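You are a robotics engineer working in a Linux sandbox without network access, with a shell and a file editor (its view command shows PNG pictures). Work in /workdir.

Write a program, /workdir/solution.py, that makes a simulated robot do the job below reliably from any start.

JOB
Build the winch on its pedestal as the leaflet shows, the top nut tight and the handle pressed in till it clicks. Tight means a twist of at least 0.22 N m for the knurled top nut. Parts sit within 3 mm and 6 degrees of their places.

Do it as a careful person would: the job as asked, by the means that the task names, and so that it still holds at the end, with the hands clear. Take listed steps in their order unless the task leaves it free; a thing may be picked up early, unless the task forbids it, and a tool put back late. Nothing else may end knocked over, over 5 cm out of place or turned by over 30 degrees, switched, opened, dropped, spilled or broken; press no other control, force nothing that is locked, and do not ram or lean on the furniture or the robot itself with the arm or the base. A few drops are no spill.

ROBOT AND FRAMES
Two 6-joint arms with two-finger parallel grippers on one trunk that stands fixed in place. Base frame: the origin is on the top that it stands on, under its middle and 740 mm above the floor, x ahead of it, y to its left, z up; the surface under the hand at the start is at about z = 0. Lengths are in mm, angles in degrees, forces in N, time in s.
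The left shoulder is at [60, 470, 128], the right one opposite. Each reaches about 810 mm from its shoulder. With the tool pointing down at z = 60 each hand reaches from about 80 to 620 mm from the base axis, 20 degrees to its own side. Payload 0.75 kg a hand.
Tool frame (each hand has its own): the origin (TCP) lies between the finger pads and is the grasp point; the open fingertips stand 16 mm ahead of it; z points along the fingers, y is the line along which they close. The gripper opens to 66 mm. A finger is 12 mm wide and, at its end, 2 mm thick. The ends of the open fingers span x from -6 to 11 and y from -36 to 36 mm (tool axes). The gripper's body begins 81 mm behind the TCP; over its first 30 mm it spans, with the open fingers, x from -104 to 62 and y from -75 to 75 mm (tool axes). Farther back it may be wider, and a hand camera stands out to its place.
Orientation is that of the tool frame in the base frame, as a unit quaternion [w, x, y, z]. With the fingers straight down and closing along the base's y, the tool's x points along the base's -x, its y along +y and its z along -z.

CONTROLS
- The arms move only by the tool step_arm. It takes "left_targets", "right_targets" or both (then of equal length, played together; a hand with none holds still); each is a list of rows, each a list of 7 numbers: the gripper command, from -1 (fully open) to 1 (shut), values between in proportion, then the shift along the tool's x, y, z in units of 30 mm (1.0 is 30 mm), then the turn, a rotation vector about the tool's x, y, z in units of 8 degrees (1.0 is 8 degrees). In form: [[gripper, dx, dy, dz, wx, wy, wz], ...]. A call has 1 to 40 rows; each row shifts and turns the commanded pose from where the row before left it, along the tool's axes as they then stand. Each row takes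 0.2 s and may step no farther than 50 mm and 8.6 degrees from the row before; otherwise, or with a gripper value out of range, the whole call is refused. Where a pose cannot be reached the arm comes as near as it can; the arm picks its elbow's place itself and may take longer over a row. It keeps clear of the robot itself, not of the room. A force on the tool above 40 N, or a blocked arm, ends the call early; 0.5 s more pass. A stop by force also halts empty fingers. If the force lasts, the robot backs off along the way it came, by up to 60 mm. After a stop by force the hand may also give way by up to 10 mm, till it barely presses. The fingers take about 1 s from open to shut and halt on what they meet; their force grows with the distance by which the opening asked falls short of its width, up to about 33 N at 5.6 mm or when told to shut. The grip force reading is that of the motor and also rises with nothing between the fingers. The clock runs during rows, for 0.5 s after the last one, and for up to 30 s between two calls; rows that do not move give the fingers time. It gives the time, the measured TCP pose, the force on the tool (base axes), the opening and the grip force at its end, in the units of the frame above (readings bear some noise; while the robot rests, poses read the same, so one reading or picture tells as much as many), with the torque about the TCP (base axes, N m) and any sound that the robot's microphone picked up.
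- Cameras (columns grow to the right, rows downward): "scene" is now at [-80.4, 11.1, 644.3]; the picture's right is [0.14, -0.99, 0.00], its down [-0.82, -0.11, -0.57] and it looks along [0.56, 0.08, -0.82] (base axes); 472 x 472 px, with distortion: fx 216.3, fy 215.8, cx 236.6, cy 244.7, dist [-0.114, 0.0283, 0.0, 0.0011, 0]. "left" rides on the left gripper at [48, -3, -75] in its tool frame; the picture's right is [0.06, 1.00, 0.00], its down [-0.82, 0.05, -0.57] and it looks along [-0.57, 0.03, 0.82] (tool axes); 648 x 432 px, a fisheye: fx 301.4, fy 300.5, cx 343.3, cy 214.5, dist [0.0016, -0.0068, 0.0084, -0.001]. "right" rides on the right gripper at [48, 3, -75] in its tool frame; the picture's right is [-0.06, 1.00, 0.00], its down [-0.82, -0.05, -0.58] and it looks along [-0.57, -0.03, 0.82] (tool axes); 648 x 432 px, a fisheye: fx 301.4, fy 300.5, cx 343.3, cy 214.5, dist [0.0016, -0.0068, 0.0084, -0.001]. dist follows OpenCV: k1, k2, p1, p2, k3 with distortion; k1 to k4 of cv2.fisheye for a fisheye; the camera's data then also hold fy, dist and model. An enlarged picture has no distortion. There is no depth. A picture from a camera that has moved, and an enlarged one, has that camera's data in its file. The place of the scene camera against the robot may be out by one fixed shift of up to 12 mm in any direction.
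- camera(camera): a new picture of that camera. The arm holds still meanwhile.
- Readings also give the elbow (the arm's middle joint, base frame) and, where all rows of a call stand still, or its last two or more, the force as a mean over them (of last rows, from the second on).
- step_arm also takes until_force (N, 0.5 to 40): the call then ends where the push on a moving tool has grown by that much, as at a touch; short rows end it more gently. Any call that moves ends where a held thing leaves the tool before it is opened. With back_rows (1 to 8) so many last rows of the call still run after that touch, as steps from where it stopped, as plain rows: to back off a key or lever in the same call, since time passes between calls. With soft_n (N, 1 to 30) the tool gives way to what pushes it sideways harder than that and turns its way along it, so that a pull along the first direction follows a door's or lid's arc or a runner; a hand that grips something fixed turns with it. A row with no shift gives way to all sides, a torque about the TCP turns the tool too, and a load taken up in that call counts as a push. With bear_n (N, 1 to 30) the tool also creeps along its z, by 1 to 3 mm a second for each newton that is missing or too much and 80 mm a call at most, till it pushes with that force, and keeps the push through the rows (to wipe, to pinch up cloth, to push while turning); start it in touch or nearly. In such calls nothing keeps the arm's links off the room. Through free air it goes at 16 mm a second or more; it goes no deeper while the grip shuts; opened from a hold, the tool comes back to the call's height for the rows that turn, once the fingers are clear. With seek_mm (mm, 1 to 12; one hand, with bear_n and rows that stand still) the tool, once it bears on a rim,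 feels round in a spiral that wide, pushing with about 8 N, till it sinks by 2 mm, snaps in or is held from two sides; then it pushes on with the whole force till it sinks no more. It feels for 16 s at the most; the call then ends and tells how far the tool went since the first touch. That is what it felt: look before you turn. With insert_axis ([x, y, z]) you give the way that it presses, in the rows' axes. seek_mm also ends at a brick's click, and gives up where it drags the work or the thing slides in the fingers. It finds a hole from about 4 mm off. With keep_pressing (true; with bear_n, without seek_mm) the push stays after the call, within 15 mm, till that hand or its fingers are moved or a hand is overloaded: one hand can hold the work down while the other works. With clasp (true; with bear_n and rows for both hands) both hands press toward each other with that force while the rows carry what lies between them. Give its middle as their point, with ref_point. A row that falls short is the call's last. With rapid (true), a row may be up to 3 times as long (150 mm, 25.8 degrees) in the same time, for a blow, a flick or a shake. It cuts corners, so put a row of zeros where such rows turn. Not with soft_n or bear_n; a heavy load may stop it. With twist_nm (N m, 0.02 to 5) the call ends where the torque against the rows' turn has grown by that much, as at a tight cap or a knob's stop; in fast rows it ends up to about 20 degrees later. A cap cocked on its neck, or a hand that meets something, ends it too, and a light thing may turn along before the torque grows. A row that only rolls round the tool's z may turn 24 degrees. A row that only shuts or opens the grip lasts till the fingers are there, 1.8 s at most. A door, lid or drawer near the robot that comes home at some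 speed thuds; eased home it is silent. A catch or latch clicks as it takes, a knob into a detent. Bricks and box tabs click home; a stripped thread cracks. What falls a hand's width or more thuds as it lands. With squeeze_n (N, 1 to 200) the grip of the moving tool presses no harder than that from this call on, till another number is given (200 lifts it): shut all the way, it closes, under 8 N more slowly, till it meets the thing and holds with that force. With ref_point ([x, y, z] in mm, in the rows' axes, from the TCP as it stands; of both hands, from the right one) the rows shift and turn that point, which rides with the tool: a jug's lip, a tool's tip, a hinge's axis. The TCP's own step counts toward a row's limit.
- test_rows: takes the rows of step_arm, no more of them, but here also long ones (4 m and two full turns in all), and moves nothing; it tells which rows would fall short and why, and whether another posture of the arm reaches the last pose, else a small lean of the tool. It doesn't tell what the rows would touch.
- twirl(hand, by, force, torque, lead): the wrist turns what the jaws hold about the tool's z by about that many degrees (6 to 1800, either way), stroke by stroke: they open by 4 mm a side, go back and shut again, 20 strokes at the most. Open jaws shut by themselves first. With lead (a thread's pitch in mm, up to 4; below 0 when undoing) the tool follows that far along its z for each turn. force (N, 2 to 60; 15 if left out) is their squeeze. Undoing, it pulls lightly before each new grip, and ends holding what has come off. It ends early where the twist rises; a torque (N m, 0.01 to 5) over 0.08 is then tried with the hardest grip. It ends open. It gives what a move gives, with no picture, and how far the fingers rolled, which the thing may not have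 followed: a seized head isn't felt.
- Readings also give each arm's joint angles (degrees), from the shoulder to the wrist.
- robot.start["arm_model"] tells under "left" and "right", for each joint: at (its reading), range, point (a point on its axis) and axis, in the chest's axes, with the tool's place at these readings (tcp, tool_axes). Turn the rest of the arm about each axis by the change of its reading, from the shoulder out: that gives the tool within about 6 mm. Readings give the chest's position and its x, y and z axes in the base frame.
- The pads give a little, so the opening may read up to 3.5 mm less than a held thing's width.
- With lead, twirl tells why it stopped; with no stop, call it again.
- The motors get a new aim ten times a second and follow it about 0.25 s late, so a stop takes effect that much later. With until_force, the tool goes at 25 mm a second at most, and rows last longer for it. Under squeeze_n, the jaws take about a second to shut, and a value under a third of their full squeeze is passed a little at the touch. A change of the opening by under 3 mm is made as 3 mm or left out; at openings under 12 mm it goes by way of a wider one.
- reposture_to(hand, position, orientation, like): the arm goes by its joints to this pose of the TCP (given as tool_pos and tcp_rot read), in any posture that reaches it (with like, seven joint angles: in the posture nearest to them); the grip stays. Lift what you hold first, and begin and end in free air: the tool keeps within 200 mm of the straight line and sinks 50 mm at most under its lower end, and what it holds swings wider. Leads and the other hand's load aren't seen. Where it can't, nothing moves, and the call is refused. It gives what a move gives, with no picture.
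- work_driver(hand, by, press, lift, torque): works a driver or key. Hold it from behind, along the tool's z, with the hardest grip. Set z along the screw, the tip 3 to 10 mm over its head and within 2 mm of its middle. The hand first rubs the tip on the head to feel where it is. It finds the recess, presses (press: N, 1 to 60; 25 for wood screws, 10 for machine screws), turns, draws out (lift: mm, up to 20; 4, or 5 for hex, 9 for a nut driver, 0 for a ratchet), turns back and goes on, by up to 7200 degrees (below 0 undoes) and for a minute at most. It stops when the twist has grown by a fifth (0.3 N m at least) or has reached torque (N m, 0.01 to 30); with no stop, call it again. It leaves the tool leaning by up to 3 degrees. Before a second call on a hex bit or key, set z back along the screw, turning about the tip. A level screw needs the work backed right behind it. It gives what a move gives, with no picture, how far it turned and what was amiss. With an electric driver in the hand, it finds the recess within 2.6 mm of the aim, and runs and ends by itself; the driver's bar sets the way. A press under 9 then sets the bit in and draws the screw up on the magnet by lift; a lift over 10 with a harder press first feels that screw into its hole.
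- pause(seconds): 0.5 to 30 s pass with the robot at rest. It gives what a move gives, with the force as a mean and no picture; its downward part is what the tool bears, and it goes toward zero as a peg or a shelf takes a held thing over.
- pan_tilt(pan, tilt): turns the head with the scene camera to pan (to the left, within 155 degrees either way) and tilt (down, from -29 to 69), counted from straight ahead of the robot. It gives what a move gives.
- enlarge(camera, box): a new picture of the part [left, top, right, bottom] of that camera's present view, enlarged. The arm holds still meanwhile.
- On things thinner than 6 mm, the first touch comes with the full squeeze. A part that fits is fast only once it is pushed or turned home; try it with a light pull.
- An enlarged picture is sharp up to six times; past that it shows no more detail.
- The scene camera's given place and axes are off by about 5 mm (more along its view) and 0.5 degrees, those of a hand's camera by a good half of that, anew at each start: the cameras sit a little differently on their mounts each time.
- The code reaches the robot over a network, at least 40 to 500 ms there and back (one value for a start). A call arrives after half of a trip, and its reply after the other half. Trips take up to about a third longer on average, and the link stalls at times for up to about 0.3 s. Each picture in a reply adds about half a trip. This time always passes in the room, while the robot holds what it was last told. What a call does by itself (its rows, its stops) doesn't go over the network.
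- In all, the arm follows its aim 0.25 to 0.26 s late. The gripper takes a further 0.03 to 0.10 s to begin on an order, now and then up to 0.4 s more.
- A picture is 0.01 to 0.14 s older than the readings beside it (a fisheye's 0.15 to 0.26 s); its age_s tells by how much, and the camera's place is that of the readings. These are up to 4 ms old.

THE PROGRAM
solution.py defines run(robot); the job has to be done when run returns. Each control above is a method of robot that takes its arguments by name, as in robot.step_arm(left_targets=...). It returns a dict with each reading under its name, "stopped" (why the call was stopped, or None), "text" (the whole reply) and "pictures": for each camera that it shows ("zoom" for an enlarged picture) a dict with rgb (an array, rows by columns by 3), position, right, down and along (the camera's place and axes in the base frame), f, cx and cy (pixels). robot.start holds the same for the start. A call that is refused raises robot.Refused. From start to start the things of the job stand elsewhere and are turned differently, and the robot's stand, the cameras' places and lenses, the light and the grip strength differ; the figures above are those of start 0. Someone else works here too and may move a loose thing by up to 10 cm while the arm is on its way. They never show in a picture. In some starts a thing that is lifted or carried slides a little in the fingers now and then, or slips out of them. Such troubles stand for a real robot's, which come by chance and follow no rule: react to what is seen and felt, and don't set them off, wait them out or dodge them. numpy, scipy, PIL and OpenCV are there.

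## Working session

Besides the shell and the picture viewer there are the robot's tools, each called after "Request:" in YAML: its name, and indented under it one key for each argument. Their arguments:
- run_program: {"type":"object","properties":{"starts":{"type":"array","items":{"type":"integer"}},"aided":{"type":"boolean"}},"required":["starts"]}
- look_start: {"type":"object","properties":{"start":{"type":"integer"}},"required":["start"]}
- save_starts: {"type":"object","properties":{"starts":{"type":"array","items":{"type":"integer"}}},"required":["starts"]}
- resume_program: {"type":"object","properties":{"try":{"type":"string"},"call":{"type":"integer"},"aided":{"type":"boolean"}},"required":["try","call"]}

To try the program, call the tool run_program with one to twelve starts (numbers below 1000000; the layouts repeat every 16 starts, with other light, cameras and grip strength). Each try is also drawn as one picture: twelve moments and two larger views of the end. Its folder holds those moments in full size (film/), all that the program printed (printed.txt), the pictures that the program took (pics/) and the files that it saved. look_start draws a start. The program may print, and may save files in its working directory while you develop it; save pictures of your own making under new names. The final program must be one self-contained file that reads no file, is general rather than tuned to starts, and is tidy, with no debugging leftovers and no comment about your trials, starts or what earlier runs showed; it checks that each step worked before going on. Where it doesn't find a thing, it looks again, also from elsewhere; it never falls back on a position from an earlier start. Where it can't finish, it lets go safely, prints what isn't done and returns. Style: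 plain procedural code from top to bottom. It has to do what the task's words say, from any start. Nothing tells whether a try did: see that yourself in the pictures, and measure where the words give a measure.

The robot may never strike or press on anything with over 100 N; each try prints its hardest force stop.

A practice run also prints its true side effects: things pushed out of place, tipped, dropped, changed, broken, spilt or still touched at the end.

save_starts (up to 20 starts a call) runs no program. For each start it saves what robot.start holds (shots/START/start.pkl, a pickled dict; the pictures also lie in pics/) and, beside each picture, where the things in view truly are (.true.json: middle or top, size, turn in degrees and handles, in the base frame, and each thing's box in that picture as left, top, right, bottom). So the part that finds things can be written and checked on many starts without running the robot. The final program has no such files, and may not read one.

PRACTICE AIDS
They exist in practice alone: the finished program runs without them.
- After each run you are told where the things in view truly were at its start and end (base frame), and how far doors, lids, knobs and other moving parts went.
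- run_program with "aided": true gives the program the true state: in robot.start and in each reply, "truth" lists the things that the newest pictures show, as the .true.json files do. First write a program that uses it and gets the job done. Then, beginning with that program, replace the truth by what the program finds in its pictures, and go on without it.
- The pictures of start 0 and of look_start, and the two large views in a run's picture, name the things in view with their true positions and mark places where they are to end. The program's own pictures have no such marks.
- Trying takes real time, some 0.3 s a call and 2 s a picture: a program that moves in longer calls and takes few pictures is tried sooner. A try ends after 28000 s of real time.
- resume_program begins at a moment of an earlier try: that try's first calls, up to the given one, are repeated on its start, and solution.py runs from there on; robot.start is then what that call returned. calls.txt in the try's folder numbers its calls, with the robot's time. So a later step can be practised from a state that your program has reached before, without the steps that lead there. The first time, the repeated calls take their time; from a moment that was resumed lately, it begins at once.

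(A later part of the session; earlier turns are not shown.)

```bash
cd /workdir; ls; wc -l src/*.py; ls runs | tail -5
```

```text
build.py
dev
pics
runs
shots
solution.py
src
start0
t
v
   169 src/00_head.py
    78 src/10_geometry.py
   207 src/20_arm.py
   173 src/30_paths.py
   226 src/40_vision.py
   167 src/50_calibrate.py
    39 src/55_pedestal.py
   269 src/60_parts.py
   263 src/65_survey.py
   338 src/70_plan.py
   470 src/80_handle.py
   202 src/85_hunt.py
    92 src/90_run.py
  2693 total
047_start43
047_start45
047_start46
anypose0.pkl
anypose1.pkl
```

```bash
cd /workdir; cat src/00_head.py src/10_geometry.py src/20_arm.py
```

```text
"""Builds the self-tailing winch on its pedestal, part by part as the leaflet shows."""
import contextlib
import itertools
import re

import cv2
import numpy as np
from numpy.linalg import inv, norm
from scipy.optimize import least_squares
from scipy.spatial.distance import cdist
from scipy.spatial.transform import Rotation
from debug import *  #D

# ---------------------------------------------------------------- the robot
HANDS = ('left', 'right')
OTHER = {'left': 'right', 'right': 'left'}
SHOULDER = {'left': np.array([60., 470, 128]), 'right': np.array([60., -470, 128])}
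TURN_SIGN = {'left': -1, 'right': 1}
UPPER_ARM, FOREARM, HAND_LENGTH = (60, 0, 300), 300, 200
JOINT_RANGE = np.array([[-60, -100, 16, -150, 14, -174], [150, 68, 176, 150, 125, 174]])
PARK_POSTURE = np.array([5., -35, 108, 0, 100, 0])
MAST = [[-45, 0, 0, 0, 0, 65, 700], [0, 0, 0, 0, 0, 58, 40]]
HEAD_POSES = ((0, 58), (15, 52), (-15, 52))
JOINT_SETS = np.array(list(itertools.product((0, 1), repeat=6)))[1:]
FREE_AIR, MARGINS = 28, (4, 2.5, 1)
ESCAPE_STEPS = np.array([12 * np.array(step) / norm(step) for step in itertools.product((-1, 0, 1), (-1, 0, 1), (0, 1))
                         if any(step)])
# The joints sag: the links' weights (kg), each joint's softness, and its play (at rest, per degree of sag).
LINK_WEIGHTS = (0.24, 0.3, 0.67)
SOFTNESS = np.array([0, 0.137, 0.0865, 0.42, 0.324, 0])
PLAY = np.array([[0.26, 0.06, 0.27, 0.13, 0.12, 0.22], [0, 0.47, 0.3, 0.05, 0, 0]])
JITTER = np.array([0.08, 0.1, 0.12, 0.12, 0.15, 0.15])
# How far the six joint readings, the shoulder's place and the camera's seat may be out.
ERROR_SPREAD = np.array([3.] * 6 + [12, 12, 5] + [5] * 3 + [1.2] * 3)
MAP_SCALE, VIEW_REACH = 1.5, 330
WORK_AREA = [(-50, -570, 0), (780, -570, 0), (780, 700, 0), (-50, 700, 0)]
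LOOKOUTS = np.array([(x, y) for y, way in ((470, 1), (200, -1), (-70, 1), (-340, -1)) for x in (140, 350, 560)[::way]])
# The rounds of a search: from where the hands look, and the least merit of a find.
ROUNDS = [(LOOKOUTS, 0.6), (LOOKOUTS + (-70, 90), 0.55), (LOOKOUTS + (60, -90), 0.5)]
FAINTEST_EDGE = 0.004
SEARCH_PATTERN = [(0, 0)] * 2 + [(r * np.cos(a), r * np.sin(a)) for r, n in ((1.3, 6), (2.6, 10))
                                 for a in np.arange(n) * 2 * np.pi / n]

# The gripping face of a finger (x, z in the hand's frame), whose end is at z = 16.
PAD = np.array([(-1.9, 16), (8.1, 16), (13, 0), (-7.6, 0)])

# ---------------------------------------------------------------- the pedestal, from the foot of its post
POST_TOP, BOSS_TOP, POCKET_TOP = 183.1, 37.3, 38
LEVELS = (0, 20, 25)
BOSSES = ((0, 35), (0, -35))
BASE_POCKETS = ((29.9, 22.1, 141), (-29.9, -22.1, -39))
DRUM_POCKETS = ((0, 26, 180), (0, -26, 0))
# The room (radius, top) that the finished winch takes up.
WINCH = ((60, 62), (42, 158), (25, 190))

# ---------------------------------------------------------------- the parts, each from the middle of its foot
# section: the cut (radius, height) through a round part, over its top from the inside to the outside.
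# width: across the fingers.  bite: how far the fingers reach down over the top.  leans: of the hand, camera side up.
# turns: the hand's headings against the part.  alike: the turn after which the part looks the same (any, if left out).
# wall: a grip on the underside (how far off the axis, how much deeper, how wide).  over: the part that it is fitted to.
SMALL_LEANS = (35, 40, 30, -30, -40)
ALL_LEANS = (0, 10, -10, 20, -20, 30, -30, 40, -40, 45, -45, 50, -50, 60, -60, 70, -70)
RIGHTING_LEANS = (40, -40, 45, -45, 50, -50, 55, -55, 60, -60)
RING_LEANS = (40, 25, 10, 0, -15, -30, -40)
KINDS = {
    'pedestal': dict(section=[(0, 120), (8.39, 120), (8.39, 181.6), (9.65, POST_TOP), (13.73, POST_TOP), (14.95, 181.6),
                              (14.95, 50), (18, 50), (18, 25), (61.9, 25), (61.9, 20)],
                     alike=180),
    'pin': dict(section=[(0, 30), (3, 30), (4, 29), (4, 1)],
                width=8, bite=10, leans=SMALL_LEANS),
    'gear': dict(section=[(4.25, 0), (4.25, 12), (16, 12), (16, 0)],
                 width=31.5, bite=8, leans=SMALL_LEANS, turns=(11.25,), alike=22.5),
    'pawl': dict(section=[(0, 14), (8.5, 14), (8.5, 0)],
                 width=17, bite=6.5, leans=SMALL_LEANS, turns=(90, -90), alike=360),
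    'washer': dict(section=[(15.25, 1), (15.25, 4), (16.25, 5), (24.45, 5), (24.95, 4.5), (24.95, 0.5)],
                   width=50, bite=7, leans=(45,) + RING_LEANS),
    'cage': dict(section=[(15.35, 1), (15.35, 23), (16.35, 24), (20.5, 24), (21, 23.5), (21, 0.5)],
                 width=42, bite=13, leans=(45,) + RING_LEANS),
    'spacer': dict(section=[(15.3, 1), (15.3, 9), (16.3, 10), (19.95, 10), (20.45, 9.5), (20.45, 0.5)],
                   width=41, bite=7, leans=(45,) + RING_LEANS),
    'drum': dict(section=[(21.3, 31), (21.3, 89), (22.3, 90), (39, 90), (39, 86), (31, 83), (28, 79), (28, 48),
                          (30, 45), (57, 33.5), (59.9, 29.5), (59.9, 0)],
                 width=56, bite=30, leans=(-80,), turns=range(0, 180, 15), alike=180, over='cage', weight=0.5),
    'deep jaw': dict(section=[(15.3, 22), (15.3, 33), (16.3, 34), (21, 34), (22, 33), (22, 24), (42, 19), (42, 0),
                              (37, 0), (37, 18)],
                     width=44, bite=7.5, leans=RING_LEANS, wall=(39.2, 4.5, 5.7)),
    'ring': dict(section=[(22.3, 1), (22.3, 8), (23.3, 9), (26.95, 9), (27.45, 8.5), (27.45, 0.5)],
                 width=55, bite=6.5, leans=RING_LEANS),
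    'flat jaw': dict(section=[(15.3, 1), (15.3, 14), (16.3, 15), (21, 15), (22, 14), (22, 6.3), (42, 4.5), (42, 2.5),
                              (28, 0)],
                     width=44, bite=6.5, leans=RING_LEANS, wall=(27.9, 3.5, 28.2)),
    'feeder': dict(section=[(15.25, 1), (15.25, 8), (16.25, 9), (22.45, 9), (22.95, 8.5), (22.95, 0.5)],
                   width=46, bite=6.5, leans=RING_LEANS, turns=(0, 25, -25, 50, -50, 180, 155, -155, 130, -130),
                   alike=360),
    'nut': dict(section=[(15.3, 1), (15.3, 11), (16.3, 12), (24.45, 12), (25, 11.5), (25, 0.5)],
                width=50.5, bite=8, leans=(0, -8, -15, 15, -25, 25, -40)),
    'spindle': dict(section=[(0, 104), (8.6, 104), (8.6, 121), (9.6, 122), (11.95, 122), (12.45, 121.5), (12.45, 100),
                             (8, 100), (8, 1)],
                    width=25, bite=13, leans=(-20, -40, 0, 20, 40, 45, -50), over='nut', weight=0.2),
    'handle': dict(section=[(0, 30), (12, 30), (16, 26), (16, 14), (8.3, 14), (8.3, 1), (7, -0.4)],
                   width=19.5, bite=15, leans=(0, -12, 15, -25, 30, -40, 45, -55, 60), turns=(0, 180), alike=360,
                   over='spindle', weight=0.3),
    'knob': dict(section=[(0, 122), (9, 122), (16, 116), (13.3, 106), (15.5, 79), (14, 43)]),
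}
EITHER_WAY_UP = ('pin', 'gear', 'pawl', 'washer', 'cage', 'spacer', 'ring', 'nut')
# The handle's bar from the head to the knob (x, half width, underside, top), and where along it its weight lies.
BAR = np.array([(13, 11, 16, 28), (178, 8.5, 29, 41)])
KNOB, BALANCE, BAR_THICKNESS = 192, 128, 13
PAWL_TOP = [(-8, 1.55), (-6, 3.63), (-2.85, 3.63), (7.25, 1.47)]
PAWL_SIDE = [(-8.5, 1.7), (-6.2, 4), (-2.8, 4), (8.5, 1.6)]
POCKET_RIMS = ([(-10, 2.5), (-6.7, 5.5), (-2.6, 5.5), (10, 2.9)], [(-11.2, 3), (-7.2, 6.7), (-2.5, 6.7), (11.2, 3.8)])

# ---------------------------------------------------------------- how things look
# A colour is its tones less those of the mat round about, and how much they vary.
COLOURS = {
    'steel': ((0.2, 0.29, 0.02), (0.35, 0.11, 0.09)), 'white': ((0.3, 0.28, 0.02), (0.2, 0.1, 0.07)),
    'black': ((-0.2, 0.27, 0), (0.22, 0.1, 0.07)), 'brass': ((0, 0.5, 0.34), (0.35, 0.15, 0.12)),
    'yellow': ((0.1, 0.33, 0.39), (0.25, 0.13, 0.13)), 'blue': ((0, -0.04, -0.24), (0.3, 0.15, 0.1)),
    'red': ((-0.1, 1, 0.03), (0.4, 0.3, 0.15)), 'wood': ((0.2, 0.38, 0.17), (0.25, 0.1, 0.07)),
    'not mat': ((0, 0, 0), (0.4, 0.1, 0.1)),
}
# The colour of a part, and rings (radius, height) on which it shows from above.
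PAINT = {
    'drum': ('steel', (31, 90), (52, 36)), 'deep jaw': ('black', (36, 21), (19, 34)), 'cage': ('black', (18, 24)),
    'flat jaw': ('black', (36, 5), (19, 15)), 'ring': ('yellow', (25, 9)), 'nut': ('brass', (20, 12)),
    'gear': ('brass', (9, 12)), 'washer': ('white', (20, 5)), 'spacer': ('blue', (18, 10)),
    'feeder': ('steel', (19, 9)), 'pin': ('steel', (2, 30)), 'pawl': ('steel',), 'spindle': ('steel',),
}
# The holders and the leaflet as obstacles (see block), and how parts rest in the rack (y, z, roll).
FURNITURE = {
    'rack': [[0, -46, 0, 27, 69, 0, 19], [0, -152, 0, 27, 39, 0, 6], [0, -146, 0, 27, 3, 0, 12],
             [0, -169, 0, 27, 3, 0, 12], [0, 0, 0, 0, 0, 16, 40]],
    'stand': [[0, 0, 0, 0, 0, 21, 22], [0, 0, 0, 23, 23, 0, 4], [0, 85, 0, 12, 70, 0, 5], [0, 158, 0, 12, 9, 0, 34]],
    'leaflet': [[100 + z / 4, 0, 0, 100 - z / 4, 210, 0, z + 15] for z in range(0, 265, 20)],
}
IN_RACK = {'washer': [(-159, 12, 0), (-141, 11.5, -18), (-177, 11.5, 18)], 'spindle': [(0, 4, 0)]}
BIGGEST_FIRST = (['leaflet'], ['rack'], ['drum'], ['handle'], ['stand'], ['spindle', 'deep jaw', 'flat jaw'],
                 ['cage', 'ring', 'nut', 'gear', 'washer', 'spacer', 'feeder'], ['pawl', 'pin'])

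# ---------------------------------------------------------------- the leaflet's steps
# The part, what carries it, its seat there (x, y, z, turn), and the heights over the seat at which it is clear of
# the work, at which its close fit begins, and at which it may be let go.
DROPS, DRUM_TURN = (2, 10, 20, 35, 50), 90
STEPS = [dict(zip(('kind', 'on', 'seat', 'clear', 'entry', 'release'), row)) for row in [
    *[('pin', 'pedestal', (x, y, 25, 0), 12.3, 12.3, (1,)) for x, y in BOSSES],
    *[('gear', 'pedestal', (x, y, BOSS_TOP, 0), 17.7, 17.7, (1,)) for x, y in BOSSES],
    *[('pawl', 'pedestal', (x, y, POCKET_TOP - 5, turn), 5, 5, (1,)) for x, y, turn in BASE_POCKETS],
    *[(kind, 'pedestal', (0, 0, z, 0), POST_TOP - z, POST_TOP - z, DROPS)
      for kind, z in (('washer', 52), ('cage', 57), ('spacer', 81), ('cage', 91))],
    ('drum', 'pedestal', (0, 0, 27, DRUM_TURN), 156, 58, (1,)),
    *[('pawl', 'drum', (x, y, 94, turn), 5, 5, (1,)) for x, y, turn in DRUM_POCKETS],
    ('deep jaw', 'pedestal', (0, 0, 117, 0), 66, 45, DROPS[:2]),
    ('ring', 'pedestal', (0, 0, 141, 0), 42, 10, (2, 5)),
    ('flat jaw', 'pedestal', (0, 0, 151, 0), 32, 32, (1,)),
    ('feeder', 'pedestal', (0, 0, 166, 180), 17, 17, (1,)),
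    ('nut', 'pedestal', (0, 0, 181, 0), 2, 2, (0,)),
    ('spindle', 'pedestal', (0, 0, 84, 0), 99, 99, (1,)),
    ('handle', 'pedestal', (0, 0, 192, -90), 14, 14, (2,)),
]]

THREAD_LEAD, NUT_TIGHT, NUT_TWIST = 2, 175, 0.35

ARM, JOB = {}, {}


class Trouble(Exception):
    """A step did not work."""


# ---------------------------------------------------------------- geometry
# Poses are 4 x 4 matrices (or stacks of them), lengths mm, angles degrees.

def about(axis, degrees):
    """The turn about the x, y or z axis (0, 1, 2)."""
    a = np.radians(degrees)
    i, j = (axis + 1) % 3, (axis + 2) % 3
    m = np.zeros(np.shape(a) + (4, 4))
    m[..., axis, axis] = m[..., 3, 3] = 1
    m[..., i, i] = m[..., j, j] = np.cos(a)
    m[..., j, i], m[..., i, j] = np.sin(a), -np.sin(a)
    return m


def tumbled(roll, pitch, turn):
    return about(0, roll) @ about(1, pitch) @ about(2, turn)


def shift(x, y, z):
    m = np.tile(np.eye(4), np.broadcast(x, y, z).shape + (1, 1))
    m[..., 0, 3], m[..., 1, 3], m[..., 2, 3] = x, y, z
    return m


def pose(six):
    """The pose of a shift and a rotation vector."""
    m = np.eye(4)
    m[:3, 3] = six[:3]
    m[:3, :3] = cv2.Rodrigues(np.radians(np.asarray(six[3:], float)))[0]
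    return m


def six_of(m):
    return np.r_[m[:3, 3], Rotation.from_matrix(m[:3, :3]).as_rotvec(degrees=True)]


def combined(*values):
    """Every combination of some lists of values, as one flat array for each list."""
    return [grid.ravel() for grid in np.meshgrid(*values)]


def carry(m, points):
    """Points taken through a pose."""
    points = np.asarray(points, float)
    moved = points @ np.swapaxes(m[..., :3, :3], -1, -2)
    return moved + (m[..., :3, 3] if points.ndim == 1 else m[..., None, :3, 3])


def nudged(m, six, point=(0, 0, 0)):
    """A pose shifted, and turned about a point of its own, along the outer axes."""
    centre = carry(m, point)
    return shift(*centre) @ pose(six) @ shift(*-centre) @ m


def gap(a, b, point=(0, 0, 0)):
    """The nudge that takes pose a to pose b."""
    return np.r_[carry(b, point) - carry(a, point), six_of(b @ inv(a))[3:]]


def wrap(degrees):
    return (degrees + 180) % 360 - 180


def heading(v):
    return np.degrees(np.arctan2(v[..., 1], v[..., 0]))


def lean_of(m):
    """How far a pose's z axis is from upright."""
    return np.degrees(np.arccos(np.clip(m[..., 2, 2], -1, 1)))


def slopes(function, x, step=0.01):
    """A function's value and its derivatives."""
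    value = function(x)
    return value, np.stack([(function(x + d) - value) / step for d in step * np.eye(len(x))], -1)


# ---------------------------------------------------------------- the arms' kinematics

def chain(h, q):
    """The elbow, wrist and tool frames at joint angles q."""
    q = np.asarray(q, float)
    s = TURN_SIGN[h]
    elbow = shift(*SHOULDER[h]) @ about(2, s * q[..., 0]) @ about(1, q[..., 1]) @ shift(*UPPER_ARM)
    wrist = elbow @ about(1, q[..., 2]) @ shift(0, 0, FOREARM)
    tool = wrist @ about(2, s * q[..., 3]) @ about(1, q[..., 4]) @ about(2, s * q[..., 5])
    return elbow, wrist, tool @ shift(0, 0, HAND_LENGTH)


def solve_chain(h, tool):
    """The joint angles of a tool frame; not-a-number beyond the reach."""
    s = TURN_SIGN[h]
    w = tool[..., :3, 3] - HAND_LENGTH * tool[..., :3, 2] - SHOULDER[h]
    upper, offset = norm(UPPER_ARM), np.degrees(np.arctan2(UPPER_ARM[0], UPPER_ARM[2]))
    d = norm(w, axis=-1)
    with np.errstate(invalid='ignore'):
        at_shoulder = np.degrees(np.arccos((upper ** 2 + d ** 2 - FOREARM ** 2) / (2 * upper * d)))
        at_elbow = np.degrees(np.arccos((upper ** 2 + FOREARM ** 2 - d ** 2) / (2 * upper * FOREARM)))
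    lift = np.degrees(np.arccos(w[..., 2] / d)) - at_shoulder - offset
    bend = 180 - at_elbow + offset
    m = about(1, -lift - bend) @ about(2, -heading(w)) @ tool
    return np.stack([s * heading(w), lift, bend, s * heading(m[..., :2, 2]), lean_of(m),
                     s * heading(m[..., 2, :2] * [-1, 1])], -1)


def camera_pose(h, q, errors=None):
    """Where a hand's camera truly is at the joint readings q."""
    e = ARM[h]['errors'] if errors is None else errors
    return shift(*e[6:9]) @ chain(h, q + e[:6])[2] @ ARM[h]['mount'] @ pose(e[9:])


def hand_pose(h, q=None):
    """Where the fingers truly are, now or at the joint readings q."""
    return camera_pose(h, ARM[h]['q'] if q is None else q) @ inv(ARM[h]['eye'])


def joints_for(h, hand):
    """The joint readings at which the fingers truly are at this pose."""
    e = ARM[h]['errors']
    tool = shift(*-e[6:9]) @ hand @ ARM[h]['eye'] @ inv(ARM[h]['mount'] @ pose(e[9:]))
    return solve_chain(h, tool) - e[:6]


def joint_room(q):
    """The degrees left to the nearest joint limit, or till the wrist is over the shoulder; below zero out of reach."""
    lift, bend = np.radians(q[..., 1]), np.radians(q[..., 2])
    outward = UPPER_ARM[0] * np.cos(lift) + UPPER_ARM[2] * np.sin(lift) + FOREARM * np.sin(lift + bend)
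    room = np.minimum(q - JOINT_RANGE[0], JOINT_RANGE[1] - q).min(-1)
    return np.nan_to_num(np.minimum(room, (outward - 70) / 4), nan=-90)


def droop(h, q):
    """How far each joint's command lies from its reading at rest, and the friction's play about that."""
    elbow, wrist, tool = chain(h, q + np.eye(7, 6, -1))
    heights = [elbow[:, 2, 3], wrist[:, 2, 3], carry(tool, (-15, 0, -105))[:, 2], carry(tool, (3, 0, 15))[:, 2]]
    energy = np.r_[LINK_WEIGHTS, ARM[h]['weight']] @ heights
    sag = SOFTNESS * (energy[1:] - energy[0])
    return sag, PLAY[0] + PLAY[1] * abs(sag)


# ---------------------------------------------------------------- moving

def take_readings(reply):
    JOB['clicked'] |= bool(re.search('heard:.*(click|snap)', reply['text']))
    for h, arm in ARM.items():
        tool = shift(*reply[h + '_tool_pos'])
        tool[:3, :3] = Rotation.from_quat(np.roll(reply[h + '_tcp_rot'], -1)).as_matrix()
        arm['q'] = solve_chain(h, tool)
        if joint_room(arm['q']) < -20:
            arm['q'] = np.delete(reply[h + '_joint angles'], 2)
        arm['tool'] = tool
        arm['width'], arm['force'] = reply[h + '_grip_width'], np.array(reply[h + '_force'])
        arm['reply'] = reply  #D


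def play(h, aims, **options):
    """Commands a list of joint angles, one a row. Returns why the arm stopped, or None."""
    arm = ARM[h]
    for first in range(0, len(aims), 40):
        part = [arm['aim']] + list(aims[first:first + 40])
        tools = chain(h, part)[2]
        steps = [six_of(inv(a) @ b) / [30, 30, 30, 8, 8, 8] for a, b in zip(tools, tools[1:])]
        rows = [[arm['grip']] + np.where(abs(step) < 1e-9, 0, step).tolist() for step in steps]
        reply = JOB['robot'].step_arm(**{h + '_targets': rows}, **options)
        arm['aim'] = part[-1]
        take_readings(reply)
        note_call(h, reply)  #D
        stopped = reply['stopped'] or ('out of reach' if 'out of reach' in reply['text'] else None)
        if stopped:
            arm['aim'], arm['adrift'] = arm['q'] + droop(h, arm['q'])[0], True
        if arm['thing'] and ('left the tool' in reply['text'] or arm['width'] < 3):
            kind = arm['thing']['kind']
            part_with(h, pose_of(arm['thing']), 'lost')
            raise Trouble('the %s slipped out' % kind)
        if stopped:
            return stopped
    return None


def spaced(h, way, pace=1.0):
    """Rows along a way of joint angles, each within what a row may step."""
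    way = np.array(way)
    fine = np.vstack([way[:1]] + [np.linspace(a, b, 13)[1:] for a, b in zip(way, way[1:])])
    tools = chain(h, fine)[2]
    far = norm(np.diff(tools[:, :3, 3], axis=0), axis=1)
    turned = np.degrees(norm(np.diff(tools[:, :3, :3], axis=0), axis=(1, 2))) / np.sqrt(2)
    cost = np.max([far / 42, turned / 7.5, abs(np.diff(fine, axis=0)).max(1) / 12], 0) / pace
    total = np.r_[0, np.cumsum(cost + 1e-9)]
    marks = np.linspace(0, total[-1], int(total[-1]) + 2)[1:]
    return list(np.stack([np.interp(marks, total, column) for column in fine.T], 1))


def follow(h, way, pace=1.0, wait=2, **options):
    """Leads the joints' readings along a way, allowing for sag and friction. At the end each joint is aimed at the
    middle of its play, where it does not creep."""
    arm = ARM[h]
    bias = np.clip(arm['bias'], -1, 1)
    aims, last = [arm['aim']], arm['q']
    for q in way:
        sag, slack = droop(h, q)
        aims.append(q + sag + bias + slack * np.clip((q - last) / 0.3, -1, 1))
        last = q
    stopped = play(h, spaced(h, aims, pace) + aims[-1:] * wait + [last + sag + bias], **options)
    lag = aims[-1] - arm['q'] - sag
    arm['bias'] = bias / 2 if stopped else np.clip(bias, lag - slack, lag + slack)
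    return stopped


def line(h, start, goal):
    """The joint readings along a straight move of the hand."""
    change = gap(start, goal)
    count = 1 + int(max(norm(change[:3]) / 12, norm(change[3:]) / 5))
    return joints_for(h, np.array([nudged(start, change * k / count) for k in range(1, count + 1)]))


def glide(h, goal, pace=0.5, wait=2):
    way = line(h, hand_pose(h), goal)
    if joint_room(way).min() < -3:
        raise Trouble('the %s arm cannot reach' % h)
    return follow(h, way, pace, wait)


def withdraw(h, goal):
    """Draws the hand back toward a pose, as far as the arm reaches."""
    way = line(h, hand_pose(h), goal)
    way = way[:np.r_[joint_room(way) < -3, True].argmax()]
    if len(way):
        follow(h, way, 0.3)


def creep(h, goal, point, tolerance):
    """One small correction toward a hand pose. Friction and the motors' jitter make every joint that moves
    miss a little, so only those move that are worth it; the others are aimed at the middle of their play."""
    arm = ARM[h]
    q = arm['q']
    sag, slack = droop(h, q)
    miss, effect = slopes(lambda x: gap(goal, hand_pose(h, x), point) / tolerance, q)
    best = None
    for moving in JOINT_SETS:
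        part = effect * moving
        change = -np.linalg.solve(part.T @ part + 0.3 * np.eye(6), part.T @ miss)
        cost = norm(miss + effect @ change) ** 2 + norm(part * JITTER) ** 2
        if best is None or cost < best[0]:
            best = cost, change
    rest = q + best[1] + sag + arm['bias']
    aim = rest + slack * np.sign(best[1].round(4))
    stopped = play(h, spaced(h, [arm['aim'], aim], 0.25) + [aim] * 2 + [rest])
    lag, moved = aim - arm['q'] - sag, arm['q'] - q
    bias = np.where(abs(moved) > 0.08, 0.5 * (arm['bias'] + lag - slack * np.sign(moved)), arm['bias'])
    arm['bias'] = np.clip(bias, lag - slack, lag + slack)
    note_creep(h, best[1], moved, arm['bias'])  #D
    return stopped


def settle(h, goal, point=(0, 0, 0), across=0.5, up=1.0, turn=0.8, tries=12):
    """Brings a point of the hand to its place at this pose. Tells whether it got within the tolerances."""
    tolerance = np.array([across, across, up, turn, turn, turn])
    for attempt in range(tries + 1):
        miss = gap(goal, hand_pose(h), point) / tolerance
        note_settle(h, attempt, miss * tolerance)  #D
        if max(norm(miss[:2]), abs(miss[2:]).max()) < 1 + 0.6 * attempt / tries:
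            return True
        if attempt == tries or creep(h, goal, point, tolerance):
            return False


def set_fingers(h, width):
    """Opens the fingers to a width; at 0 they shut on what is between them."""
    arm = ARM[h]
    grip = float(np.clip(1 - width / 33, -1, 1))
    if grip != arm['grip']:
        arm['grip'] = grip
        play(h, [arm['aim']] * 2)


def reposture(h, q):
    """Goes by the robot's own joint move, after which the commanded pose is known exactly."""
    tool = chain(h, q)[2]
    take_readings(JOB['robot'].reposture_to(
        hand=h, position=tool[:3, 3].tolist(), like=np.insert(q, 2, 0).tolist(),
        orientation=np.roll(Rotation.from_matrix(tool[:3, :3]).as_quat(), 1).tolist()))
    ARM[h].update(aim=np.array(q, float), adrift=False)
```

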